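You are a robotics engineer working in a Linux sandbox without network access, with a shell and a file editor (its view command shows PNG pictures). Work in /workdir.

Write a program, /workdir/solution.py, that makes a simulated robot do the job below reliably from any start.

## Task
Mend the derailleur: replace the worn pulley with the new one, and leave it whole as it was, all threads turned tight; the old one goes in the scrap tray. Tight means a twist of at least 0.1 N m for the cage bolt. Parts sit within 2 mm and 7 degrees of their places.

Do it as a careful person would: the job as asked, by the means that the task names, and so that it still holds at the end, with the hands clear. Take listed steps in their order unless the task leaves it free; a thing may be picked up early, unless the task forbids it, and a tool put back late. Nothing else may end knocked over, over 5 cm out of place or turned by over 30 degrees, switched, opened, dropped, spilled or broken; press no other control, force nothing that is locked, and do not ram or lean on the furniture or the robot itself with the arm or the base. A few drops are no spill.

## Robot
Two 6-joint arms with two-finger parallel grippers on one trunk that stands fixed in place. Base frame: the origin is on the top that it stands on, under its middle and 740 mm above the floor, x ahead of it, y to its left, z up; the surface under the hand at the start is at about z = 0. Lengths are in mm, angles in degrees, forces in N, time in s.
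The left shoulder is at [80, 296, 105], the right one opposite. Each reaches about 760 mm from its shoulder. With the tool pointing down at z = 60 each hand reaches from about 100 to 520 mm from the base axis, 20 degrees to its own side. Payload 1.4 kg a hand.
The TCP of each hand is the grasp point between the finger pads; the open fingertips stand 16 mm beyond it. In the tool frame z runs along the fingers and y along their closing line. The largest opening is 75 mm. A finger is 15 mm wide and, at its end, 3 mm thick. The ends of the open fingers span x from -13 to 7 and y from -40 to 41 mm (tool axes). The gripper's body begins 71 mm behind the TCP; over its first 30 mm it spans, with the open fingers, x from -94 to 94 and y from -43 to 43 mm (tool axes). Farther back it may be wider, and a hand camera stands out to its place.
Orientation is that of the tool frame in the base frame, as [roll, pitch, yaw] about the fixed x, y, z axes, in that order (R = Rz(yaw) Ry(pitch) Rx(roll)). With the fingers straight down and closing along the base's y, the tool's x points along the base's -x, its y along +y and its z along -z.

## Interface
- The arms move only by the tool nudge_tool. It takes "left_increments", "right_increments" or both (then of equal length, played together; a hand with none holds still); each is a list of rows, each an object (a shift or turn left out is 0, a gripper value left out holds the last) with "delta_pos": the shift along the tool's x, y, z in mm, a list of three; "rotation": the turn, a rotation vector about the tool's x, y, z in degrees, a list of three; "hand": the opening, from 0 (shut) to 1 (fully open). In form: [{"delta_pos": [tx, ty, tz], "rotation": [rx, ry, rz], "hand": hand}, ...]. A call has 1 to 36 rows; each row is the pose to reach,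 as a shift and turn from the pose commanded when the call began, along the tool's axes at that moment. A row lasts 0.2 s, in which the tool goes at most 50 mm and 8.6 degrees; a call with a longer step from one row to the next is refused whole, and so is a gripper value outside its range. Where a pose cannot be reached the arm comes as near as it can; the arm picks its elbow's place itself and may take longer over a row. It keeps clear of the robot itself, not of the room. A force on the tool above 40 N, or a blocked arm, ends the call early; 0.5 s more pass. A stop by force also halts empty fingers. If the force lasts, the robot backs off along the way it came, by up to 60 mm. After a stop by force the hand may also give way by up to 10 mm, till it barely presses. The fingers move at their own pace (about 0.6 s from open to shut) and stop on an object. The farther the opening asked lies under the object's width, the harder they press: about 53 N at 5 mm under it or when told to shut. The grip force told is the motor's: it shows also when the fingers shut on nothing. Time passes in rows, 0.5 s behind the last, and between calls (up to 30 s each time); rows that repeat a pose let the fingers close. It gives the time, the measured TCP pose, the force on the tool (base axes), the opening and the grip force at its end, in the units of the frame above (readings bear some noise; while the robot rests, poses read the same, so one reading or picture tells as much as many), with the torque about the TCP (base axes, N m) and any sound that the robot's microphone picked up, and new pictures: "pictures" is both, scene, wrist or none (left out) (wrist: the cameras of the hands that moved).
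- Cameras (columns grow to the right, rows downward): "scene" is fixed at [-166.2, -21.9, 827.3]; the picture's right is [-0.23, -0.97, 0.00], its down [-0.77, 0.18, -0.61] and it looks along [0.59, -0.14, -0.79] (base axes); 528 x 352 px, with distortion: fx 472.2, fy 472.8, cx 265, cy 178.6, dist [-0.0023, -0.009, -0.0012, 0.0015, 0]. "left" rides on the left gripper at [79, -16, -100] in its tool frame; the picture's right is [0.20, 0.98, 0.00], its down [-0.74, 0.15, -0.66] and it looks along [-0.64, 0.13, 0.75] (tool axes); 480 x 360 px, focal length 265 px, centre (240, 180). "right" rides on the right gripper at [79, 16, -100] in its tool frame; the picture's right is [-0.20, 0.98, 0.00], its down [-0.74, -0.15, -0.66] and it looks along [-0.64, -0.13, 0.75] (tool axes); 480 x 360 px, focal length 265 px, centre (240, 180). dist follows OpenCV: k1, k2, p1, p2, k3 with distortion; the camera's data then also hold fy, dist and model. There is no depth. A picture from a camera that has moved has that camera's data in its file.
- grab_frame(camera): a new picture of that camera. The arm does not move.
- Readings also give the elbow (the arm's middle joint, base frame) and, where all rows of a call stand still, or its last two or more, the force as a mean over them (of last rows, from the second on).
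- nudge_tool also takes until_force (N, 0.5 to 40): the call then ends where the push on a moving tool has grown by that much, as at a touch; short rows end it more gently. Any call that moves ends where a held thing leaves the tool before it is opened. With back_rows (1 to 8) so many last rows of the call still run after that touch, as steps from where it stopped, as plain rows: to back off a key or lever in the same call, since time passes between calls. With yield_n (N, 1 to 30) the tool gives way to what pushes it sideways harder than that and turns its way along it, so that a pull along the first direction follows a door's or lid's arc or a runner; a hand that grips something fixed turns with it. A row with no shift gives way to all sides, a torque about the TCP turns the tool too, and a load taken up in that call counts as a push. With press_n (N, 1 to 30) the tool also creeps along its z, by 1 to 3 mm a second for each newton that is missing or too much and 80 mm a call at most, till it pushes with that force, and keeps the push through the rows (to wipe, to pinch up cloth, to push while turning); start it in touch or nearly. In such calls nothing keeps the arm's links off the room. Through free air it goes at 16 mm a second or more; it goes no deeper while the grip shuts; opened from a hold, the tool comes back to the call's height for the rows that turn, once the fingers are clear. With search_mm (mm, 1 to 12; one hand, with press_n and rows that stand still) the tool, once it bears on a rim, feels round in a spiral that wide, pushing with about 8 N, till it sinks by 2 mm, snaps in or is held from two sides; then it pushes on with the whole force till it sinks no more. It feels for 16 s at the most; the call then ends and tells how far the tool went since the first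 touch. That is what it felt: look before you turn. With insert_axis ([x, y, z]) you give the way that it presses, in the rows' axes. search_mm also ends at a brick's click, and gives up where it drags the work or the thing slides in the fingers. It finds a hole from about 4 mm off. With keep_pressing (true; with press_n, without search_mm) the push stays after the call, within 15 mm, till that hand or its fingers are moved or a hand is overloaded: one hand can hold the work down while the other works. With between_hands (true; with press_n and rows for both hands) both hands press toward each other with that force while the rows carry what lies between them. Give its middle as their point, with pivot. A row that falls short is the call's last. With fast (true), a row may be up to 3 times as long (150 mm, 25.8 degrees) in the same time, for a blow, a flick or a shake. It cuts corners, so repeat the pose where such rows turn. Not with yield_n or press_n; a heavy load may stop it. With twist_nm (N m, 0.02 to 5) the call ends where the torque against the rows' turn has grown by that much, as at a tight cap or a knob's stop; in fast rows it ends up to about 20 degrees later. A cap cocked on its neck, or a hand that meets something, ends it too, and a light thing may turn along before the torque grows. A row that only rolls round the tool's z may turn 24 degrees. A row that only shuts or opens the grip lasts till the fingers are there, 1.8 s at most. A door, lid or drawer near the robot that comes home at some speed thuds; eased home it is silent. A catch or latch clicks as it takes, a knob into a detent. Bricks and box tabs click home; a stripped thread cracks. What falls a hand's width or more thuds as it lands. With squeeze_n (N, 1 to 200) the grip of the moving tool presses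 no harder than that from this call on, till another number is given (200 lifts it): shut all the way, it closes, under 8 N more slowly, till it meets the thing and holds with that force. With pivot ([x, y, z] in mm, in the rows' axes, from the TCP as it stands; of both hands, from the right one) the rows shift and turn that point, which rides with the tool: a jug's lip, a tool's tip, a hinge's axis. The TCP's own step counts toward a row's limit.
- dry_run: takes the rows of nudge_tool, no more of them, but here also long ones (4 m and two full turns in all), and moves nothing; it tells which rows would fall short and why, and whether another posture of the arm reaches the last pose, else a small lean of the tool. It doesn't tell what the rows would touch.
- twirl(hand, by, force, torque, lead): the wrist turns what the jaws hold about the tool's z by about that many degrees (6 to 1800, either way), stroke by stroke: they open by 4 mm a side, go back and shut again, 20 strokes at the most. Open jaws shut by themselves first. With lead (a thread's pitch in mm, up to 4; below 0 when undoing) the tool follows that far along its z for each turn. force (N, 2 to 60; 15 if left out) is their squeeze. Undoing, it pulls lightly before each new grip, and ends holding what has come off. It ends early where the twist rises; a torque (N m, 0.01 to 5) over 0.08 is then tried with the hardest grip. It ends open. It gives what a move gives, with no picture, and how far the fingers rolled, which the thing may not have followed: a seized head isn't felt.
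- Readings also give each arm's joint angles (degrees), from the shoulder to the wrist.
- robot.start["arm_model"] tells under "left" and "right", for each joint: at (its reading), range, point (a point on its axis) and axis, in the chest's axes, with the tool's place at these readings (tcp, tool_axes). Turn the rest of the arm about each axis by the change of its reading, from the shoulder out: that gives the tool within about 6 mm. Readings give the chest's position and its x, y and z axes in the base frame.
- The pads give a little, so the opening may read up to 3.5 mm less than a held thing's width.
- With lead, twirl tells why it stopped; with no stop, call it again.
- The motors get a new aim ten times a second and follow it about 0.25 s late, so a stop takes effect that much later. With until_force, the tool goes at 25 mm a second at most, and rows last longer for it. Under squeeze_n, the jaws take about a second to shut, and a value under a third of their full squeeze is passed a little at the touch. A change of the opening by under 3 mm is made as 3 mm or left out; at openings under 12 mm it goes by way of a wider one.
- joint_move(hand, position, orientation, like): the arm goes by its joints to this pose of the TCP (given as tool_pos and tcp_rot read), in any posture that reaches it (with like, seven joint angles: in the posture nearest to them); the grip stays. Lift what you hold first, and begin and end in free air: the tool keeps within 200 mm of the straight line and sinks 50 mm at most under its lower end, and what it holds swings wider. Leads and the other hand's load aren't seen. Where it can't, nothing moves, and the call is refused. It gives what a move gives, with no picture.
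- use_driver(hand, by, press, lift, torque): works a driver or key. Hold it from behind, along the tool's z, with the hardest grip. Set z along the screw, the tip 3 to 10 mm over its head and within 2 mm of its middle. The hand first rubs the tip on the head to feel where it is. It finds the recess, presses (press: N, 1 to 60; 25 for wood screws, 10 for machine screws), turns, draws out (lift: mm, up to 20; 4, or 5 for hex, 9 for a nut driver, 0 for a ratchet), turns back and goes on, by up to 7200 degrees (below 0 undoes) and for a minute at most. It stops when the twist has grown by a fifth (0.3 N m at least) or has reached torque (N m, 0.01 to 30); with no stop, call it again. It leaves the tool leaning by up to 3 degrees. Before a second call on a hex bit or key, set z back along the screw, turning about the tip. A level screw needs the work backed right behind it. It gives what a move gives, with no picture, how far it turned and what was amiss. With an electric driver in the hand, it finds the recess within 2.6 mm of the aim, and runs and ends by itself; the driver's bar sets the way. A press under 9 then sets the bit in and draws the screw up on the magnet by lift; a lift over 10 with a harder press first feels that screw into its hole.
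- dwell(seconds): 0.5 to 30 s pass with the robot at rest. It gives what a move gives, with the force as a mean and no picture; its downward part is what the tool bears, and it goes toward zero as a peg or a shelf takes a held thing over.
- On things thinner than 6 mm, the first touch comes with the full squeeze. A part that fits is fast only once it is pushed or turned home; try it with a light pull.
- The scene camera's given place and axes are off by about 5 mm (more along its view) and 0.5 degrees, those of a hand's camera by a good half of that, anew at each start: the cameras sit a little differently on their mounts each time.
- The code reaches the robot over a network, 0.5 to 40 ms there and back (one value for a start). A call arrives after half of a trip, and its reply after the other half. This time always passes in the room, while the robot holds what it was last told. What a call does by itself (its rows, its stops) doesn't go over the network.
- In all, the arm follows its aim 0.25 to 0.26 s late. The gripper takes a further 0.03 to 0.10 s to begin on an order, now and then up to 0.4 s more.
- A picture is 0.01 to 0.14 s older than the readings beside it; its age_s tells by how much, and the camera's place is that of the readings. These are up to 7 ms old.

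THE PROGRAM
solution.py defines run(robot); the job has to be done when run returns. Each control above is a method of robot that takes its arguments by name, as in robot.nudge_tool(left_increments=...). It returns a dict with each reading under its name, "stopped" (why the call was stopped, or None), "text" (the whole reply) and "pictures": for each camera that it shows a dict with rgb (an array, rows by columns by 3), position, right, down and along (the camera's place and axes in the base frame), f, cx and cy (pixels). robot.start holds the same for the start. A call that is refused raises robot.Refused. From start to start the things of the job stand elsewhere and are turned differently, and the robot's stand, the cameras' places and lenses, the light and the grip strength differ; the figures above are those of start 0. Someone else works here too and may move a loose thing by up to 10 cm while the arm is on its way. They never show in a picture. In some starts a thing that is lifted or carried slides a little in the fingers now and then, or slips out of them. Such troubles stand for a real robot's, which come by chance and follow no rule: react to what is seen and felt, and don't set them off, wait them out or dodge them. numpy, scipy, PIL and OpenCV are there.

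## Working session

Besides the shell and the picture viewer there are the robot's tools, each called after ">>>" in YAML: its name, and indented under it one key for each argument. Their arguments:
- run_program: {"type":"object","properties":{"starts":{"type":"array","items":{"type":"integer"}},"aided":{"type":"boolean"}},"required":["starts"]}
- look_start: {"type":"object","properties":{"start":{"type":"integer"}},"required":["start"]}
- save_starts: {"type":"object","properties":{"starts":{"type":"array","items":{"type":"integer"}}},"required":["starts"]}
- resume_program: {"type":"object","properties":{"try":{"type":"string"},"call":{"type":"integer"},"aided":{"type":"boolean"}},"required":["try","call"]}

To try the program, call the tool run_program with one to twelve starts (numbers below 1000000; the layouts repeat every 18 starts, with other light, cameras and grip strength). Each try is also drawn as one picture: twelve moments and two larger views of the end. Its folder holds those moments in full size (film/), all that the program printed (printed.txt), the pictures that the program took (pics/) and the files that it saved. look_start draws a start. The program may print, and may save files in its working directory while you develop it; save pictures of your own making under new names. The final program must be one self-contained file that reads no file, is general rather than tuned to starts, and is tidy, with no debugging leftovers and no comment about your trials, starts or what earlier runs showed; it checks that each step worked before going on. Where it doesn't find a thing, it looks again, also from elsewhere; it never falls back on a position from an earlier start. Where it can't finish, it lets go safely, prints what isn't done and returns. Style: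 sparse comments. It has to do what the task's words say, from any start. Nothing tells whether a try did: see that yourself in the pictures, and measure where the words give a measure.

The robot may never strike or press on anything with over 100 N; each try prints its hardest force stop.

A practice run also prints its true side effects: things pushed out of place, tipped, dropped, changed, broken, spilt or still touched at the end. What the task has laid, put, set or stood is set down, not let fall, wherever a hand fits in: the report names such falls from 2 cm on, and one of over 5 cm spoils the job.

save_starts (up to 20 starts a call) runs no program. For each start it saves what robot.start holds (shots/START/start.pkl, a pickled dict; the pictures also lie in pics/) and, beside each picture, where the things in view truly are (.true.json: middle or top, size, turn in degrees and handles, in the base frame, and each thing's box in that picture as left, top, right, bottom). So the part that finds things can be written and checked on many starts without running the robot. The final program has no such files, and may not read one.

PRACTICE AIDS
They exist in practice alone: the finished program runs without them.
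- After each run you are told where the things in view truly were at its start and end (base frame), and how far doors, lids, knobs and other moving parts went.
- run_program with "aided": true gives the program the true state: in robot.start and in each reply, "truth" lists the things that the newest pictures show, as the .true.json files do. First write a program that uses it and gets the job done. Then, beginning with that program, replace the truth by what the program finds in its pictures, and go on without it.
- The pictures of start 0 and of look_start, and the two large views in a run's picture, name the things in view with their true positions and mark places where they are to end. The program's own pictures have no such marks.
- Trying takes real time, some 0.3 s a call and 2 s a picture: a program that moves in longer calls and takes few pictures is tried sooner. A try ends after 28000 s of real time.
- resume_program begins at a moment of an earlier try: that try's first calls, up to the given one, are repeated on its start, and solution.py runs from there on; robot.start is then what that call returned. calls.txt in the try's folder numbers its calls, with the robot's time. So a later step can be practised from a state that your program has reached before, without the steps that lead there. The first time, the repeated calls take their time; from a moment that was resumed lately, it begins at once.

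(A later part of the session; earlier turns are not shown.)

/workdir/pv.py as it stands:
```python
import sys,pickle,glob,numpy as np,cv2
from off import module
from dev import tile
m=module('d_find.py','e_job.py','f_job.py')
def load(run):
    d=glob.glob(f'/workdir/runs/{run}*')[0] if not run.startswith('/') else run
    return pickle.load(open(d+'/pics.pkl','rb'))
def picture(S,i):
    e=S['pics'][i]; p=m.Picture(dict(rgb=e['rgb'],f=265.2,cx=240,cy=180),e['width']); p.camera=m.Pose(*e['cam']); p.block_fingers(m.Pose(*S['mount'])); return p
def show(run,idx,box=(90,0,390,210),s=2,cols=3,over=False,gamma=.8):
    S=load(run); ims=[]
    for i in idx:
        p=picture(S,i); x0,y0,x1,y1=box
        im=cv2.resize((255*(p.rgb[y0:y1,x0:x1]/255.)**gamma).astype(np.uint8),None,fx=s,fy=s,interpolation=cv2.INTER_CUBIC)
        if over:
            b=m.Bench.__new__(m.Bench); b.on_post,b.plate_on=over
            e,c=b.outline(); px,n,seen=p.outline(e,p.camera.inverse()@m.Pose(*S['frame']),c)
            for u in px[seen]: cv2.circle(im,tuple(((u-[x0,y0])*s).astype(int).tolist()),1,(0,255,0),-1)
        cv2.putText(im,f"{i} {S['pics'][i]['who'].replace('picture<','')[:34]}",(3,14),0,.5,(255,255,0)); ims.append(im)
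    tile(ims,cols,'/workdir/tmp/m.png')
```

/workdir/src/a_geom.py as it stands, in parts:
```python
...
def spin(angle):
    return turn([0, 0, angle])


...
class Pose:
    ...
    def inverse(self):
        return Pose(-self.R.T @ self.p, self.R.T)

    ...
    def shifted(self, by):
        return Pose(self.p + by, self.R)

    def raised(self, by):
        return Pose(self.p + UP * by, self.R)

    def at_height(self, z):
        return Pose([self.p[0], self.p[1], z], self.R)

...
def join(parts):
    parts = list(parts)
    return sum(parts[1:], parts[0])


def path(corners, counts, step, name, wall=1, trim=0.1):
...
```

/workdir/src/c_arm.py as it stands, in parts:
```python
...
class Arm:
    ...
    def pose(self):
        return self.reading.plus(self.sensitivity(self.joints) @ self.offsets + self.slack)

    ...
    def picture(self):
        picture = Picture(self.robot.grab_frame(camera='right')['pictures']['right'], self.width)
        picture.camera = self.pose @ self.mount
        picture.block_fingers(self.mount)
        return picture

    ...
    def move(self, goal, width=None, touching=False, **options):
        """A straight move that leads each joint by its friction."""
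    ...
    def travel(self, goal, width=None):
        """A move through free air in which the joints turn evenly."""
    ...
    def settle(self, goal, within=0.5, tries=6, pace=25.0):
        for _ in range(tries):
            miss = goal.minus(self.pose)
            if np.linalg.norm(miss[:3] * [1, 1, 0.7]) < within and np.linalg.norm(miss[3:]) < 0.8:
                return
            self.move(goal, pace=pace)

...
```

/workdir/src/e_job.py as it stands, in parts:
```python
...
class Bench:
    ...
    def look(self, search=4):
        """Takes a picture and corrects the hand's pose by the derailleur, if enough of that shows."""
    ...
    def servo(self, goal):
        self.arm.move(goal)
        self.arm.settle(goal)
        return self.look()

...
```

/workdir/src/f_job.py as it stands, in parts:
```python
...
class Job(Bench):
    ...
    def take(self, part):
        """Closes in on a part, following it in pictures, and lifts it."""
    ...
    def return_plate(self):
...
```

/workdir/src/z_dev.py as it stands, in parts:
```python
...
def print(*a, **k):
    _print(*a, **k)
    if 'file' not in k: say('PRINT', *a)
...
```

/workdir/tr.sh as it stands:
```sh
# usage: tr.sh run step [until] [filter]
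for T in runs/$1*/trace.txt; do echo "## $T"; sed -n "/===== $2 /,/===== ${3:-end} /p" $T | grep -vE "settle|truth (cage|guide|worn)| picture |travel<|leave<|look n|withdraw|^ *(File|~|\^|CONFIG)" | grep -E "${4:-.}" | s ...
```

>>> run_program:
  starts: [20,30,33,28,29,34,23,25]
  aided: true

```text
start 20: the program ran to its end; ended at 983 s after 756 calls; force stops 0; side effects: none; picture: runs/039_start20/film.png
truly, at the start (base frame, mm): guide pulley middle [270.0, -273.0, 67.0], turned -45.0 degrees; new pulley middle [421.0, -321.0, 13.0], turned 100.0 degrees; cage plate middle [296.0, -298.0, 80.0], turned -45.0 degrees; cage bolt middle [321.0, -324.0, 75.0], turned -45.0 degrees; worn pulley middle [321.0, -324.0, 67.0], turned -45.0 degrees; scrap tray top [154.0, -100.0, 4.0], turned -45.0 degrees; derailleur parts board middle [523.0, -426.0, 26.0], turned -15.0 degrees; hex driver middle [601.0, -406.0, 84.0], turned -15.0 degrees; derailleur leaflet middle [568.0, -86.0, 133.0], turned -48.0 degrees; scrap tray middle [154.0, -100.0, 13.0], turned -45.0 degrees
truly, at the end (base frame, mm): guide pulley middle [270.0, -273.0, 67.0], turned -46.0 degrees; new pulley middle [321.0, -323.0, 67.0], turned 97.0 degrees; cage plate middle [296.0, -298.0, 80.0], turned -45.0 degrees; cage bolt middle [270.0, -273.0, 75.0], turned 39.0 degrees; cage bolt middle [321.0, -324.0, 75.0], turned 27.0 degrees; worn pulley middle [157.0, -91.0, 9.0], turned 30.0 degrees; scrap tray top [154.0, -100.0, 4.0], turned -45.0 degrees; derailleur parts board middle [523.0, -426.0, 26.0], turned -15.0 degrees; scrap tray middle [154.0, -100.0, 13.0], turned -45.0 degrees; hex driver middle [601.0, -406.0, 84.0], turned -15.0 degrees; derailleur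 leaflet middle [568.0, -86.0, 133.0], turned -48.0 degrees
Setback: the new pulley slipped out of the fingers.
A cage bolt holds a twist of 0.16 N m.
A cage bolt holds a twist of 0.17 N m.
ran through

start 30: the program ran to its end; ended at 986 s after 759 calls; force stops 1, the hardest at 40 N; side effects: none; picture: runs/039_start30/film.png
truly, at the start (base frame, mm): guide pulley middle [341.0, -203.0, 67.0], turned -45.0 degrees; new pulley middle [647.0, -268.0, 5.0], turned -127.0 degrees; cage plate middle [366.0, -228.0, 80.0], turned -45.0 degrees; cage bolt middle [341.0, -202.0, 75.0], turned -45.0 degrees; cage bolt middle [392.0, -253.0, 75.0], turned -45.0 degrees; worn pulley middle [392.0, -254.0, 67.0], turned -45.0 degrees; derailleur parts board middle [556.0, -418.0, 26.0], turned -65.0 degrees; scrap tray middle [225.0, -30.0, 13.0], turned -45.0 degrees; derailleur leaflet middle [567.0, 35.0, 133.0], turned -44.0 degrees
truly, at the end (base frame, mm): guide pulley middle [341.0, -203.0, 67.0], turned -45.0 degrees; new pulley middle [392.0, -253.0, 67.0], turned -81.0 degrees; cage plate middle [367.0, -227.0, 80.0], turned -45.0 degrees; cage bolt middle [341.0, -202.0, 75.0], turned -79.0 degrees; cage bolt middle [392.0, -253.0, 75.0], turned 85.0 degrees; worn pulley middle [224.0, -27.0, 9.0], turned 16.0 degrees; derailleur parts board middle [556.0, -418.0, 26.0], turned -65.0 degrees; scrap tray middle [225.0, -30.0, 13.0], turned -45.0 degrees; derailleur leaflet middle [567.0, 35.0, 133.0], turned -44.0 degrees
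Setback: the new pulley wasn't gripped well.
A cage bolt holds a twist of 0.12 N m.
A cage bolt holds a twist of 0.17 N m.
ran through

start 33: the program ran to its end; ended at 2968 s after 2294 calls; force stops 0; side effects: none; picture: runs/039_start33/film.png
truly, at the start (base frame, mm): guide pulley middle [377.0, -238.0, 67.0], turned -45.0 degrees; new pulley middle [618.0, -342.0, 17.0], turned 154.0 degrees; cage plate middle [402.0, -263.0, 80.0], turned -45.0 degrees; cage bolt middle [376.0, -238.0, 75.0], turned -45.0 degrees; cage bolt middle [427.0, -288.0, 75.0], turned -45.0 degrees; worn pulley middle [427.0, -289.0, 67.0], turned -45.0 degrees; scrap tray top [260.0, -65.0, 4.0], turned -45.0 degrees; derailleur parts board middle [629.0, -331.0, 26.0], turned -41.0 degrees; scrap tray middle [260.0, -65.0, 13.0], turned -45.0 degrees; hex driver middle [709.0, -347.0, 84.0], turned -41.0 degrees; derailleur leaflet middle [600.0, 29.0, 133.0], turned -52.0 degrees
truly, at the end (base frame, mm): guide pulley middle [376.0, -238.0, 67.0], turned -44.0 degrees; new pulley middle [426.0, -289.0, 67.0], turned -159.0 degrees; cage plate middle [402.0, -263.0, 80.0], turned -45.0 degrees; cage bolt middle [376.0, -238.0, 75.0], turned -91.0 degrees; cage bolt middle [466.0, -217.0, 15.0], turned -13.0 degrees; worn pulley middle [264.0, -64.0, 9.0], turned 14.0 degrees; scrap tray top [260.0, -65.0, 4.0], turned -45.0 degrees; scrap tray middle [260.0, -65.0, 13.0], turned -45.0 degrees; derailleur parts board middle [629.0, -331.0, 26.0], turned -41.0 degrees; derailleur leaflet middle [600.0, 29.0, 133.0], turned -52.0 degrees; hex driver middle [709.0, -347.0, 84.0], turned -41.0 degrees
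Setback: the new pulley isn't where it was.
Setback: the new pulley isn't where it was.
Setback: a cage bolt won't run down.
Setback: a cage bolt won't run down.
Setback: a cage bolt won't run down.
Setback: a cage bolt won't run down.
Setback: a cage bolt won't run down.
A cage bolt holds a twist of 0.16 N m.
Not certain: a cage bolt was only felt to hold 0.00 N m.
ran through

start 28: the program ran to its end; ended at 1271 s after 1020 calls; force stops 0; side effects: none; picture: runs/039_start28/film.png
truly, at the start (base frame, mm): guide pulley middle [270.0, -273.0, 67.0], turned -45.0 degrees; new pulley middle [503.0, -437.0, 17.0], turned -10.0 degrees; cage plate middle [296.0, -298.0, 80.0], turned -45.0 degrees; cage bolt middle [270.0, -273.0, 75.0], turned -45.0 degrees; cage bolt middle [321.0, -324.0, 75.0], turned -45.0 degrees; worn pulley middle [321.0, -324.0, 67.0], turned -45.0 degrees; scrap tray top [154.0, -100.0, 4.0], turned -45.0 degrees; derailleur parts board middle [516.0, -416.0, 26.0], turned -47.0 degrees; hex driver middle [592.0, -440.0, 84.0], turned -47.0 degrees; derailleur leaflet middle [377.0, -40.0, 133.0], turned -44.0 degrees; scrap tray middle [154.0, -100.0, 13.0], turned -45.0 degrees
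truly, at the end (base frame, mm): guide pulley middle [270.0, -273.0, 67.0], turned -45.0 degrees; new pulley middle [321.0, -323.0, 67.0], turned 71.0 degrees; cage plate middle [296.0, -298.0, 80.0], turned -46.0 degrees; cage bolt middle [270.0, -273.0, 75.0], turned 42.0 degrees; cage bolt middle [331.0, -338.0, 7.0], turned -23.0 degrees; worn pulley middle [161.0, -92.0, 9.0], turned 34.0 degrees; scrap tray top [154.0, -100.0, 4.0], turned -45.0 degrees; derailleur parts board middle [516.0, -416.0, 26.0], turned -47.0 degrees; derailleur leaflet middle [377.0, -40.0, 133.0], turned -44.0 degrees; scrap tray middle [154.0, -100.0, 13.0], turned -45.0 degrees; hex driver middle [592.0, -440.0, 84.0], turned -47.0 degrees
A cage bolt holds a twist of 0.16 N m.
Not certain: a cage bolt was only felt to hold 0.00 N m.
ran through

start 29: the program ran to its end; ended at 1116 s after 878 calls; force stops 0; side effects: none; picture: runs/039_start29/film.png
truly, at the start (base frame, mm): guide pulley middle [377.0, -238.0, 67.0], turned -45.0 degrees; new pulley middle [647.0, -302.0, 5.0], turned -53.0 degrees; cage plate middle [402.0, -263.0, 80.0], turned -45.0 degrees; cage bolt middle [376.0, -238.0, 75.0], turned -45.0 degrees; cage bolt middle [427.0, -288.0, 75.0], turned -45.0 degrees; worn pulley middle [427.0, -289.0, 67.0], turned -45.0 degrees; scrap tray top [260.0, -65.0, 4.0], turned -45.0 degrees; derailleur parts board middle [592.0, -471.0, 26.0], turned -21.0 degrees; scrap tray middle [260.0, -65.0, 13.0], turned -45.0 degrees; hex driver middle [672.0, -459.0, 84.0], turned -21.0 degrees; derailleur leaflet middle [564.0, 9.0, 133.0], turned -51.0 degrees
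truly, at the end (base frame, mm): guide pulley middle [377.0, -238.0, 67.0], turned -45.0 degrees; new pulley middle [427.0, -289.0, 67.0], turned -63.0 degrees; cage plate middle [402.0, -263.0, 80.0], turned -45.0 degrees; cage bolt middle [376.0, -238.0, 75.0], turned -72.0 degrees; cage bolt middle [427.0, -288.0, 75.0], turned -92.0 degrees; worn pulley middle [264.0, -66.0, 9.0], turned 24.0 degrees; scrap tray top [260.0, -65.0, 4.0], turned -45.0 degrees; scrap tray middle [260.0, -65.0, 13.0], turned -45.0 degrees; derailleur parts board middle [592.0, -471.0, 26.0], turned -21.0 degrees; derailleur leaflet middle [564.0, 9.0, 133.0], turned -51.0 degrees; hex driver middle [672.0, -459.0, 84.0], turned -21.0 degrees
Setback: the new pulley isn't where it was.
A cage bolt holds a twist of 0.12 N m.
A cage bolt holds a twist of 0.16 N m.
ran through

start 34: the program ran to its end; ended at 1394 s after 1139 calls; force stops 0; side effects: none; picture: runs/039_start34/film.png
truly, at the start (base frame, mm): guide pulley middle [341.0, -203.0, 67.0], turned -45.0 degrees; new pulley middle [559.0, -167.0, 5.0], turned -99.0 degrees; cage plate middle [366.0, -228.0, 80.0], turned -45.0 degrees; cage bolt middle [341.0, -202.0, 75.0], turned -45.0 degrees; cage bolt middle [392.0, -253.0, 75.0], turned -45.0 degrees; worn pulley middle [392.0, -254.0, 67.0], turned -45.0 degrees; scrap tray top [225.0, -30.0, 4.0], turned -45.0 degrees; derailleur parts board middle [608.0, -396.0, 26.0], turned -28.0 degrees; hex driver middle [688.0, -393.0, 84.0], turned -28.0 degrees; scrap tray middle [225.0, -30.0, 13.0], turned -45.0 degrees; derailleur leaflet middle [641.0, -33.0, 133.0], turned -44.0 degrees
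truly, at the end (base frame, mm): guide pulley middle [341.0, -203.0, 67.0], turned -45.0 degrees; new pulley middle [392.0, -253.0, 67.0], turned 130.0 degrees; cage plate middle [366.0, -228.0, 80.0], turned -45.0 degrees; cage bolt middle [341.0, -202.0, 75.0], turned -64.0 degrees; cage bolt middle [340.0, -338.0, 7.0], turned -118.0 degrees; worn pulley middle [227.0, -29.0, 9.0], turned 15.0 degrees; scrap tray top [225.0, -30.0, 4.0], turned -45.0 degrees; scrap tray middle [225.0, -30.0, 13.0], turned -45.0 degrees; derailleur parts board middle [608.0, -396.0, 26.0], turned -28.0 degrees; derailleur leaflet middle [641.0, -33.0, 133.0], turned -44.0 degrees; hex driver middle [688.0, -393.0, 84.0], turned -28.0 degrees
A cage bolt holds a twist of 0.12 N m.
Not certain: a cage bolt was only felt to hold 0.00 N m.
ran through

start 23: the program ran to its end; ended at 927 s after 734 calls; force stops 0; side effects: none; picture: runs/039_start23/film.png
truly, at the start (base frame, mm): guide pulley middle [341.0, -203.0, 67.0], turned -45.0 degrees; new pulley middle [493.0, -222.0, 5.0], turned 134.0 degrees; cage plate middle [366.0, -228.0, 80.0], turned -45.0 degrees; cage bolt middle [341.0, -202.0, 75.0], turned -45.0 degrees; cage bolt middle [392.0, -253.0, 75.0], turned -45.0 degrees; worn pulley middle [392.0, -254.0, 67.0], turned -45.0 degrees; scrap tray top [225.0, -30.0, 4.0], turned -45.0 degrees; derailleur parts board middle [604.0, -381.0, 26.0], turned -29.0 degrees; hex driver middle [685.0, -380.0, 84.0], turned -29.0 degrees; derailleur leaflet middle [512.0, 65.0, 133.0], turned -30.0 degrees; scrap tray middle [225.0, -30.0, 13.0], turned -45.0 degrees
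truly, at the end (base frame, mm): guide pulley middle [341.0, -203.0, 67.0], turned -45.0 degrees; new pulley middle [391.0, -253.0, 67.0], turned 139.0 degrees; cage plate middle [366.0, -227.0, 80.0], turned -46.0 degrees; cage bolt middle [341.0, -202.0, 75.0], turned 97.0 degrees; cage bolt middle [392.0, -253.0, 75.0], turned 55.0 degrees; worn pulley middle [226.0, -30.0, 9.0], turned 16.0 degrees; scrap tray top [225.0, -30.0, 4.0], turned -45.0 degrees; derailleur leaflet middle [512.0, 65.0, 133.0], turned -30.0 degrees; scrap tray middle [225.0, -30.0, 13.0], turned -45.0 degrees; derailleur parts board middle [604.0, -381.0, 26.0], turned -29.0 degrees; hex driver middle [685.0, -380.0, 84.0], turned -29.0 degrees
A cage bolt holds a twist of 0.16 N m.
A cage bolt holds a twist of 0.16 N m.
ran through

start 25: the program ran to its end; ended at 976 s after 782 calls; force stops 0; side effects: none; picture: runs/039_start25/film.png
truly, at the start (base frame, mm): guide pulley middle [341.0, -203.0, 67.0], turned -45.0 degrees; new pulley middle [395.0, -304.0, 5.0], turned -155.0 degrees; cage plate middle [366.0, -228.0, 80.0], turned -45.0 degrees; cage bolt middle [341.0, -202.0, 75.0], turned -45.0 degrees; cage bolt middle [392.0, -253.0, 75.0], turned -45.0 degrees; worn pulley middle [392.0, -254.0, 67.0], turned -45.0 degrees; scrap tray top [225.0, -30.0, 4.0], turned -45.0 degrees; derailleur parts board middle [637.0, -373.0, 26.0], turned -58.0 degrees; hex driver middle [708.0, -412.0, 84.0], turned -58.0 degrees; scrap tray middle [225.0, -30.0, 13.0], turned -45.0 degrees; derailleur leaflet middle [580.0, 29.0, 133.0], turned -39.0 degrees
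truly, at the end (base frame, mm): guide pulley middle [341.0, -203.0, 67.0], turned -44.0 degrees; new pulley middle [392.0, -254.0, 67.0], turned -126.0 degrees; cage plate middle [367.0, -227.0, 80.0], turned -45.0 degrees; cage bolt middle [341.0, -202.0, 75.0], turned -76.0 degrees; cage bolt middle [392.0, -253.0, 75.0], turned 167.0 degrees; worn pulley middle [227.0, -33.0, 9.0], turned 15.0 degrees; scrap tray top [225.0, -30.0, 4.0], turned -45.0 degrees; scrap tray middle [225.0, -30.0, 13.0], turned -45.0 degrees; derailleur parts board middle [637.0, -373.0, 26.0], turned -58.0 degrees; derailleur leaflet middle [580.0, 29.0, 133.0], turned -39.0 degrees; hex driver middle [708.0, -412.0, 84.0], turned -58.0 degrees
A cage bolt holds a twist of 0.17 N m.
A cage bolt holds a twist of 0.17 N m.
ran through
```

```bash
cd /workdir; for r in 33 28 34; do echo "## $r"; grep -nE "=====|truth cage bolt|PRINT" runs/039_start$r/trace.txt | awk '/=====/{print; next} {print}' | sed 's/  */ /g; s/\[ /[/g; s/truth cage bolt//' | awk '/===== 2 /{f=1} /===== 8 /{f=0} f' | cut -c1-70 | tr '\n' '|' | cut -c1-2200; echo; done
```

```text
## 33
193:===== 2 undoing the second cage bolt after call 133 175|216:  [70.7 0. 75. ] -166.0 0|226:  [70.7 0. 76. ] 73.0 0|236:  [70.7 0. 76. ] -60.0 0|246:  [70.7 0. 77. ] 167.0 0|258:  [70.7 0. 77. ] 30.0 0|271:  [70.7 0. 78. ] -106.0 0|284:  [70.7 0. 78. ] 122.0 0|295:  [70.7 0. 79. ] -30.0 0|305:  [70.7 0. 79. ] -165.0 0|318:  [71.4 -0.7 79. ] 63.0 0|332:  [70.7 0. 79. ] -72.0 0|335:===== 3 taking the cage plate off after call 237 292|358:  [-1.4 0. 92. ] -35.0 0|359:  [70.7 0. 92. ] -72.0 0|371:===== 4 scrapping the worn pulley after call 261 329|377:  [6.4 -96.9 7. ] -20.0 0|378:  [76.4 -79.2 7. ] -57.0 0|422:===== 5 fitting the new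 pulley after call 297 380|451:PRINT Setback: the new pulley isn't where it was.|480:PRINT Setback: the new pulley isn't where it was.|613:===== 6 putting the cage plate back after call 430 557|644:  [6.4 -96.9 17. ] -21.0 1|645:  [76.4 -79.2 17. ] -57.0 1|652:  [2.8 -1.4 104. ] -36.0 1|653:  [75. -1.4 104. ] -73.0 1|664:  [1.4 1.4 88. ] -36.0 1|665:  [73.5 0. 87. ] -72.0 1|672:  [2.1 0.7 85. ] -36.0 0|673:  [74.2 -0.7 85. ] -73.0 0|696:  [-0.7 -0.7 79. ] -36.0 0|697:  [68.6 -0.7 79. ] -77.0 33|720:===== 7 running the second cage bolt in after call 502 687|741:  [73.5 -1.4 79. ] 57.0 36|751:  [70. 2.1 79. ] -174.0 35|761:  [69.3 -2.8 79. ] -41.0 37|774:  [73.5 0. 79. ] 91.0 39|784:  [70.7 2.8 79. ] -119.0 37|795:  [69.3 -2.8 79. ] 14.0 38|805:  [74.2 -0.7 79. ] 143.0 38|815:  [70. 2.1 79. ] -89.0 38|826:  [69.3 -1.4 79. ] 44.0 34|836:  [74.2 -0.7 79. ] 176.0 36|847:  [69.3 1.4 79. ] -54.0 35|857:  [75. -2.8 81. ] 76.0 56|869:  [72.1 2.8 81. ] -150.0 57|879:  [72.1 -2.8 79. ] 7.0 35|889:  [72.8 2.1 79. ] 136.0 38|900:  [69.3 -1.4 79. ] -59.0 33|910:  [74.2 -0.7 79. ] 73.0 39|920:  [70.7 2.8 79. ] -166.0 39|931:  [68.6 -2.1 79. ] -31.0 36|943:  [72.8 -2.1 79. ] 110.0 38|954:  [70.7 2.8 79. ] -119.0 38|964:  [72.8 -2.1 79. ] 24.0 36|976:  [70.7 2.8 79. ] 161.0 37|987:  [72.8 -2.1 79. ] -52.0 36|990:PRINT Setback: a cage bolt won't run down.|1010:  [71.4 2.1 79. ] 88.0 37|1022:  [69.3 -1.4 79. ] -138.0 34|1035:  [72.1 -2.8 79. ] -15.0 39|1045:  [72.8 2.1 79. ] 108.0 39|1057:  [68.6 -0.7 79. ] -113.0 38|1068:  [72.8 -2.1 79. ] 14.0 37|107

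## 28
183:===== 2 undoing the second cage bolt after call 123 179|200:  [72.1 0. 75. ] -174.0 0|211:  [72.1 0. 76. ] 81.0 0|221:  [72.1 0. 76. ] -49.0 0|231:  [72.1 0. 77. ] -174.0 0|241:  [72.1 0. 77. ] 67.0 0|251:  [72.1 0. 78. ] -55.0 0|261:  [72.1 0. 78. ] -176.0 0|272:  [72.1 0. 79. ] 63.0 0|283:  [72.1 0. 79. ] -59.0 0|294:  [76.4 7.1 81. ] 173.0 54|304:  [89.1 -2.8 7. ] -23.0 180|329:===== 3 taking the cage plate off after call 227 310|350:  [-0.7 -0.7 92. ] 81.0 1|361:===== 4 scrapping the worn pulley after call 250 352|367:  [65.8 -96.9 7. ] 97.0 0|411:===== 5 fitting the new pulley after call 286 404|484:===== 6 putting the cage plate back after call 336 481|515:  [66.5 -97.6 18. ] 97.0 1|522:  [2.1 -2.1 102. ] 81.0 0|529:  [2.8 0. 87. ] 81.0 0|535:  [2.1 0.7 85. ] 81.0 0|555:  [-0.7 -0.7 81. ] 82.0 0|574:===== 7 running the second cage bolt in after call 396 575|638:  [0. 0. 79.] 82.0 0|

## 34
183:===== 2 undoing the second cage bolt after call 123 154|205:  [71.4 0.7 75. ] 169.0 0|218:  [71.4 0.7 76. ] 48.0 0|229:  [71.4 0.7 76. ] -85.0 0|240:  [71.4 0.7 77. ] 139.0 0|252:  [71.4 0.7 77. ] 12.0 0|263:  [71.4 0.7 78. ] -119.0 0|275:  [71.4 0.7 78. ] 94.0 0|287:  [71.4 0.7 79. ] -38.0 0|300:  [71.4 0.7 79. ] -163.0 0|310:  [71.4 0.7 79. ] 70.0 0|323:  [70.7 0. 79. ] -59.0 0|326:===== 3 taking the cage plate off after call 228 272|354:  [0. 1.4 92. ] -30.0 0|355:  [71.4 0.7 91. ] -59.0 0|367:===== 4 scrapping the worn pulley after call 257 311|373:  [6.4 -95.5 7. ] -15.0 0|374:  [75. -77.8 7. ] -43.0 0|411:===== 5 fitting the new pulley after call 286 357|487:===== 6 putting the cage plate back after call 339 428|522:  [5.7 -100.4 17. ] -11.0 0|523:  [74.2 -78.5 17. ] -44.0 0|530:  [1.4 -1.4 101. ] -27.0 0|531:  [72.8 0.7 100. ] -60.0 0|543:  [0.7 -0.7 87. ] -27.0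 0|544:  [72.1 1.4 87. ] -59.0 0|556:  [1.4 -1.4 86. ] -27.0 1|557:  [72.8 0.7 85. ] -59.0 1|580:  [-0.7 0.7 79. ] -27.0 0|581:  [72.8 -2.1 79. ] -52.0 34|605:===== 7 running the second cage bolt in after call 423 578|625:  [68.6 0.7 79. ] 96.0 39|637:  [72.8 -2.1 79. ] -134.0 38|648:  [70.7 2.8 79. ] -7.0 34|659:  [69.3 -1.4 79. ] 122.0 33|671:  [73.5 -1.4 79. ] -126.0 36|682:  [70.7 2.8 79. ] 6.0 36|702:  [71.4 -2.1 79. ] 147.0 38|719:  [73.5 2.8 79. ] -83.0 38|737:  [68.6 0.7 79. ] 70.0 36|747:  [73.5 -1.4 79. ] -156.0 37|758:  [70. 3.5 79. ] -22.0 38|769:  [70. -2.1 79. ] 102.0 36|782:  [73.5 1.4 79. ] -133.0 35|793:  [70. 3.5 79. ] -18.0 38|803:  [79.2 5.7 81. ] 82.0 58|814:  [94.8 -96.2 7. ] -118.0 180|
```

```bash
cd /workdir; cat > tmp/a7.py <<'E'
import sys,glob; sys.path.insert(0,'/workdir')
from pv import *
np.set_printoptions(suppress=True,precision=1,linewidth=200)
for d in sorted(glob.glob('runs/03[239]*')):
    try: S=load('/workdir/'+d)
    except Exception: continue
    rows=[]; after=None; before=None
    for k,e in enumerate(S['pics']):
        T=e['truth'] or []
        P=[t for t in T if t['name']=='cage plate']; B=[t for t in T if t['name']=='cage bolt']
        if not P or len(B)<2: continue
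        P=P[0]; pose=m.Pose(P['centre'],m.spin(P['yaw'])); b=sorted([pose.inverse()(t['centre']) for t in B],key=lambda v:v[0])
        o=np.r_[b[0][:2]+[36,0],b[1][:2]-[36,0]]
        if 'return_plate' in e['who'] and P['centre'][2]>85 or 'grip_and_lift<take<return' in e['who']: rows.append(o)
        elif 'return_plate' in e['who'] and P['centre'][2]<10: before=o
        elif 'return_plate' in e['who'] and after is None and rows: after=[t['tilt'] for t in B]
    if rows: print(d[5:],'table',before,'hand',np.mean(rows,0),len(rows),'tilts after',after)
E
python3 tmp/a7.py; sed -n "/===== 2 /,/===== 3 /p" runs/039_start28/trace.txt | tail -52 | grep -vE "look n|picture" | sed 's/go<move<//; s/Mz [-0-9.]* //; s/  */ /g; s/\[ /[/g' | cut -c1-130
```

```text
032_start0 table [-2.1 -0.  -0.7  0.8] hand [-0.8  0.1  0.4 -0.1] 4 tilts after [0, 0]
033_start12 table [-0.7 -1.1 -1.   0. ] hand [2.  0.  1.8 0.7] 4 tilts after [0, 0]
033_start15 table [ 0.2  0.1 -0.7  0.8] hand [1.8 1.3 1.4 0.8] 4 tilts after [0, 0]
039_start20 table [ 0.2  0.1 -0.2 -0.1] hand [ 1.6  0.7  1.6 -0.3] 4 tilts after [0, 0]
039_start23 table [ 0.2  0.1 -0.2 -0.1] hand [2.  1.3 1.9 1.1] 4 tilts after [0, 0]
039_start25 table [1.  0.6 0.7 0.4] hand [0.7 1.2 0.8 1.2] 4 tilts after [0, 0]
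039_start28 table [ -0.3   1.  -25.5  85.8] hand [  1.    0.6 -24.6  86.3] 1 tilts after [0, 180]
039_start29 table [1.  1.2 0.2 0.6] hand [1.1 1.  1.2 0.6] 4 tilts after [0, 0]
039_start30 table [0.5 1.5 1.1 1.8] hand [1.5 1.5 1.5 1.6] 4 tilts after [0, 0]
039_start33 table [0.5 1.5 0.7 0.4] hand [1.7 1.6 1.9 0.9] 4 tilts after [0, 33]
039_start34 table [2.3 2.5 1.1 1.8] hand [ 1.1 -1.3  0.6  0.9] 4 tilts after [0, 34]
191 267s roll<undo 13 [73.6 -1.9 80.3 -1.2 -1.1 157. ] F [-0.8, -0.1, 0.5] w 12.3 
192 268s fingers<turn_back<undo 3 [73.4 -1.6 80.2 -1.2 -1.1 157.1] F [0.4, 0.0, 0.7] w 21.3 
193 269s move<turn_back<undo 1 [73.4 0.6 88.6 0. -0.2 157.2] F [0.9, -0.2, 0.6] w 21.3 
194 272s roll<turn_back<undo 13 [74.2 2.1 89.6 1.4 0.8 -79.1] F [0.5, 0.0, 0.6] w 21.3 
 truth cage bolt [72.1 0. 79. ] -59.0 0
 gauge n 22 0.92 expected 5.29 now 5.17
196 273s move<grip_flange<undo 1 [70.9 -0.4 79.7 0.1 0.3 -79.4] F [1.0, -0.3, 0.6] w 21.3 
197 273s move<settle<grip_flange<undo 1 [72.4 0.4 80.3 0.1 -0.1 -79. ] F [0.4, -0.1, -0.3] w 21.3 
198 275s fingers<grip_flange<undo 3 [71.9 0.4 80.1 -0.2 -0.2 -79. ] F [0.3, -0.3, -0.6] w 12.3 
199 278s roll<undo 13 [74.7 1.2 83.3 -1. -1.3 157. ] F [1.1, 0.3, 0.4] w 12.3 
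200 279s fingers<turn_back<undo 3 [74.6 1.1 83.2 -1. -1.3 157. ] F [-0.3, -0.3, 1.0] w 21.3 
201 280s move<turn_back<undo 1 [72.8 0. 90.8 0.1 -0.2 157.3] F [-0.1, -0.1, -0.9] w 21.3 
202 283s roll<turn_back<undo 13 [73.5 0.2 91.9 1.4 0.5 -79.2] F [0.5, -0.4, -0.3] w 21.3 
 truth cage bolt [76.4 7.1 81. ] 173.0 54
 gauge n 8 0.33 expected 5.69 now 4.05
204 284s move<grip_flange<undo 1 [71.9 0.2 79.2 -0.1 -0.1 -79.4] F [1.5, 0.8, 0.1] w 21.3 
205 286s fingers<grip_flange<undo 3 [72.5 0.4 78.9 0.1 -0.2 -79.2] F [-0.6, -0.1, 0.0] w 0.8 
206 289s roll<undo 13 [72.5 0.1 79. -1.5 -0.7 156.7] F [0.3, -0.2, 0.6] w 0.8 
207 290s fingers<turn_back<undo 3 [72.5 -0.2 78.4 -1.2 -0.9 156.6] F [-0.5, -0.3, 0.4] w 21.0 
208 291s move<turn_back<undo 1 [73. 0.7 89.1 0.3 -0. 156.9] F [-1.5, 0.3, -0.6] w 21.0 
209 294s roll<turn_back<undo 13 [73. 1. 90.7 1.5 0.6 -78.9] F [0.2, -0.6, 0.1] w 21.0 
 truth cage bolt [89.1 -2.8 7. ] -23.0 180
 truth worn pulley [72.8 0.7 67. ] -45.0 0
 gauge n 7 0.29 expected 4.58 now 3.75
211 295s move<grip_flange<undo 1 [70.7 -0.3 77.4 0.1 0.3 -79.1] F [0.4, 0.9, 0.5] w 21.0 
212 296s move<settle<grip_flange<undo 1 [72.2 -0.2 78.9 -0.3 -0.2 -79. ] F [-1.8, -0.2, 0.1] w 21.0 
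213 297s fingers<grip_flange<undo 3 [73.7 -0.1 79.8 -0.2 -0.3 -79.2] F [-0.1, 0.1, -0.2] w 0.0 
214 300s roll<undo 13 [73.9 0.1 80.5 -1.4 -1.2 156.7] F [0.4, 0.5, -0.3] w 0.0 
215 302s fingers<turn_back<undo 3 [73.7 0.3 80.5 -1.4 -1.2 156.7] F [0.1, -0.1, -0.1] w 21.0 
216 302s move<turn_back<undo 1 [72.5 0.6 88.6 -0.2 -0.4 156.5] F [-0.3, -0.1, 0.4] w 21.0 
217 306s roll<turn_back<undo 13 [73.7 -0.6 90. 1.3 0.6 -79.4] F [-2.3, 1.0, -0.7] w 21.0 
 gauge n 5 0.21 expected 4.28 now 4.28
219 306s move<grip_flange<undo 1 [70.3 1.2 79.6 0.3 0.4 -78.9] F [0.2, 0.8, -1.4] w 21.0 
220 307s move<settle<grip_flange<undo 1 [71.1 0.6 78.6 -0.2 0.1 -79.2] F [-0.8, -0.2, 1.1] w 21.0 
221 308s move<settle<grip_flange<undo 1 [72.8 0.2 79.8 -0.1 -0.1 -79.2] F [-1.0, 0.9, -0.1] w 21.0 
222 310s fingers<grip_flange<undo 3 [73.2 0.3 80.5 -0.1 -0.2 -79.1] F [0.0, 1.2, 0.4] w 0.0 
223 313s roll<undo 13 [74. -0. 81.5 -1. -1. 156.9] F [1.6, -0.7, 1.1] w 0.0 
224 314s fingers<turn_back<undo 3 [74.1 0.2 81.4 -1. -1. 156.9] F [-0.3, 0.2, -0.4] w 21.0 
225 315s move<turn_back<undo 1 [72.6 0.4 89.3 0.2 -0.4 156.7] F [1.6, 1.0, 0.4] w 21.0 
226 318s roll<turn_back<undo 13 [73.1 1.2 89.7 1.2 0.6 -79.2] F [-1.3, 0.1, -1.4] w 21.0 
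 gauge n 5 0.21 expected 4.8 now 4.8
===== 3 taking the cage plate off after call 227 310
```

```bash
cd /workdir; cat > config.py <<'E'
state='034_start2/step6.pkl'; force=True
last=6
def trial(job,g):
    np=g['np']; Pose=g['Pose']; spin=g['spin']; P=g['print']
    arm=job.arm; job.take(job.plate); seat=job.plate.seat
    def over(h,off=np.zeros(3)): return (seat.shifted(job.frame.R@off)@arm.held.inverse()).raised(h)
    def truth():
        job.picture(); T=g['STATE']['truth']; G=g['STATE']['guide'].inverse()
        B=sorted([(G(t['centre']),t['tilt']) for t in T if t['name']=='cage bolt'],key=lambda b:b[0][0]); p=[G(t['centre']) for t in T if t['name']=='cage plate'][0]
        return 'plate %s '%np.round(p-[36,0,80],1)+' '.join('%s %d'%(np.round(b-[72*k,0,75],1),t) for k,(b,t) in enumerate(B))
    arm.travel(over(0).at_height(105)); job.look(8); job.servo(over(13)); job.servo(over(11))
    arm.settle(over(4),0.4,4,pace=1.5); P('first',truth())
    for n,(d,a) in enumerate([(1.5,0),(2,90),(2,180),(2.5,270),(2.5,0),(3,180),(3,90),(3.5,0),(3.5,270)]):
        off=spin(a)@[d,0,0]
        arm.settle(over(5),0.4,4,pace=1.5); arm.move(over(11),pace=1.5); job.look()
        arm.settle(over(11,off),0.4); arm.settle(over(9.5,off),0.4,4); P(d,a,'above',truth())
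        arm.settle(over(6.5,off),0.4,3,pace=1); P('    6.5',truth())
        arm.settle(over(4,off),0.4,3,pace=1); P('    4',truth())
        arm.settle(over(4),0.4,3,pace=1); P('    centred',truth())
    job.return_plate()
instead={6:trial}
E
```

```text
(no output)
```

>>> resume_program:
  try: "034_start2"
  call: 315
  aided: true

```text
start 2: the program ran to its end; ended at 680 s after 307 calls; force stops 0; side effects: none; picture: runs/040_start2/film.png
truly, at the start (base frame, mm): guide pulley middle [270.0, -273.0, 67.0], turned -45.0 degrees; new pulley middle [421.0, -321.0, 13.0], turned 100.0 degrees; cage plate middle [296.0, -298.0, 80.0], turned -45.0 degrees; cage bolt middle [270.0, -273.0, 75.0], turned -45.0 degrees; cage bolt middle [321.0, -324.0, 75.0], turned -45.0 degrees; worn pulley middle [321.0, -324.0, 67.0], turned -45.0 degrees; scrap tray top [154.0, -100.0, 4.0], turned -45.0 degrees; derailleur parts board middle [523.0, -426.0, 26.0], turned -15.0 degrees; hex driver middle [601.0, -406.0, 84.0], turned -15.0 degrees; derailleur leaflet middle [568.0, -86.0, 133.0], turned -48.0 degrees; scrap tray middle [154.0, -100.0, 13.0], turned -45.0 degrees
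truly, at the end (base frame, mm): guide pulley middle [270.0, -273.0, 67.0], turned -41.0 degrees; new pulley middle [321.0, -323.0, 67.0], turned 48.0 degrees; cage plate middle [295.0, -299.0, 80.0], turned -45.0 degrees; cage bolt middle [270.0, -273.0, 79.0], turned 72.0 degrees; cage bolt middle [321.0, -324.0, 79.0], turned 15.0 degrees; worn pulley middle [163.0, -96.0, 9.0], turned 36.0 degrees; scrap tray top [154.0, -100.0, 4.0], turned -45.0 degrees; derailleur parts board middle [523.0, -426.0, 26.0], turned -15.0 degrees; hex driver middle [601.0, -406.0, 84.0], turned -15.0 degrees; scrap tray middle [154.0, -100.0, 13.0], turned -45.0 degrees; derailleur leaflet middle [568.0, -86.0, 133.0], turned -48.0 degrees
first plate [ 0.1 -0.7  4. ] [0. 0. 4.] 0 [0.1 0.  4. ] 0
1.5 0 above plate [1.5 0.7 9. ] [0.7 0.7 9. ] 0 [0.8 0.7 9. ] 0
    6.5 plate [ 1.5 -0.7  5. ] [0. 0. 4.] 0 [0.1 0.  4. ] 0
    4 plate [0.8 0.  3. ] [0. 0. 4.] 0 [0.1 0.  4. ] 0
    centred plate [-0.6  0.   3. ] [0. 0. 4.] 0 [0.1 0.  4. ] 0
2 90 above plate [ 0.1  0.7 10. ] [ 1.4  1.4 10. ] 1 [0.8 2.1 9. ] 1
    6.5 plate [0.1 0.7 6. ] [0. 0. 6.] 1 [0.1 0.  7. ] 13
    4 plate [0.8 0.  4. ] [0. 0. 4.] 0 [0.1 0.  4. ] 0
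    centred plate [-0.6 -1.4  4. ] [0. 0. 4.] 0 [0.1 0.  4. ] 0
2 180 above plate [ 0.1 -0.7  9. ] [-0.7  0.7  9. ] 0 [-0.6  0.7  9. ] 0
    6.5 plate [-1.4 -0.7  5. ] [0. 0. 5.] 1 [0.1 0.  5. ] 0
    4 plate [-0.6 -1.4  4. ] [0. 0. 4.] 0 [0.1 0.  4. ] 0
    centred plate [ 1.5 -0.7  4. ] [0. 0. 4.] 0 [0.1 0.  4. ] 0
2.5 270 above plate [ 1.5 -3.5  9. ] [ 0.7 -2.1  9. ] 1 [ 0.8 -2.1  8. ] 1
    6.5 plate [ 1.5 -3.5  5. ] [ 0.7 -2.1  7. ] 0 [ 0.8 -2.1  7. ] 0
    4 plate [ 1.5 -3.5  3. ] [ 0.7 -2.1  7. ] 0 [ 0.8 -2.1  7. ] 0
    centred plate [0.8 0.  3. ] [0. 0. 4.] 0 [0.1 0.  4. ] 0
2.5 0 above plate [ 2.9 -0.7  9. ] [2.8 1.4 8. ] 0 [3.7 0.7 8. ] 0
    6.5 plate [ 2.9 -0.7  6. ] [4.2 1.4 7. ] 6 [ 5.1 -0.7  7. ] 15
    4 plate [ 2.9 -0.7  3. ] [6.4 2.1 7. ] 35 [ 7.2 -1.4  6. ] 33
    centred plate [ 0.8 -1.4  4. ] [0. 0. 4.] 0 [0.1 0.  4. ] 0
3 180 above plate [-2.8 -0.7  9. ] [-4.2  0.   9. ] 1 [-4.1  0.   9. ] 1
    6.5 plate [-2.8 -0.7  6. ] [-4.2 -1.4  7. ] 9 [-4.8 -0.7  7. ] 13
    4 plate [-2.1 -1.4  4. ] [-4.9 -2.1  7. ] 31 [-6.2 -2.1  7. ] 31
    centred plate [ 0.8 -1.4  4. ] [0. 0. 4.] 0 [0.1 0.  4. ] 0
3 90 above plate [ 0.1  2.1 10. ] [0.  4.2 9. ] 0 [-0.6  3.5  9. ] 0
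    6.5 plate [-0.6  2.8  6. ] [-1.4  5.7  6. ] 3 [-0.6  4.9  7. ] 11
    4 plate [0.1 3.5 4. ] [-0.7  4.9  5. ] 13 [0.1 5.7 7. ] 32
    centred plate [-0.6  2.8  4. ] [-1.4  4.2  5. ] 15 [-0.6  4.9  7. ] 27
3.5 0 above plate [ 5.  -1.4  8. ] [4.9 0.7 8. ] 0 [6.5 0.7 8. ] 0
    6.5 plate [ 4.3 -2.1  6. ] [ 6.4 -2.1  5. ] 1 [ 5.8 -1.4  5. ] 1
    4 plate [ 3.6 -1.4  3. ] [ 5.7 -1.4  4. ] 10 [ 5.1 -0.7  4. ] 15
    centred plate [ 2.9 -2.1  3. ] [ 4.9 -2.1  4. ] 16 [ 5.1 -2.1  4. ] 11
3.5 270 above plate [ 0.1 -3.5  9. ] [ 2.8 -4.2  9. ] 1 [ 2.2 -3.5  8. ] 1
    6.5 plate [ 0.1 -4.9  6. ] [ 1.4 -5.7  5. ] 0 [ 1.5 -5.7  5. ] 0
    4 plate [ 0.1 -3.5  4. ] [ 1.4 -5.7  5. ] 2 [ 1.5 -5.7  5. ] 0
    centred plate [ 1.5 -2.1  3. ] [ 1.4 -4.2  5. ] 16 [ 1.5 -4.2  5. ] 16
ran through
```

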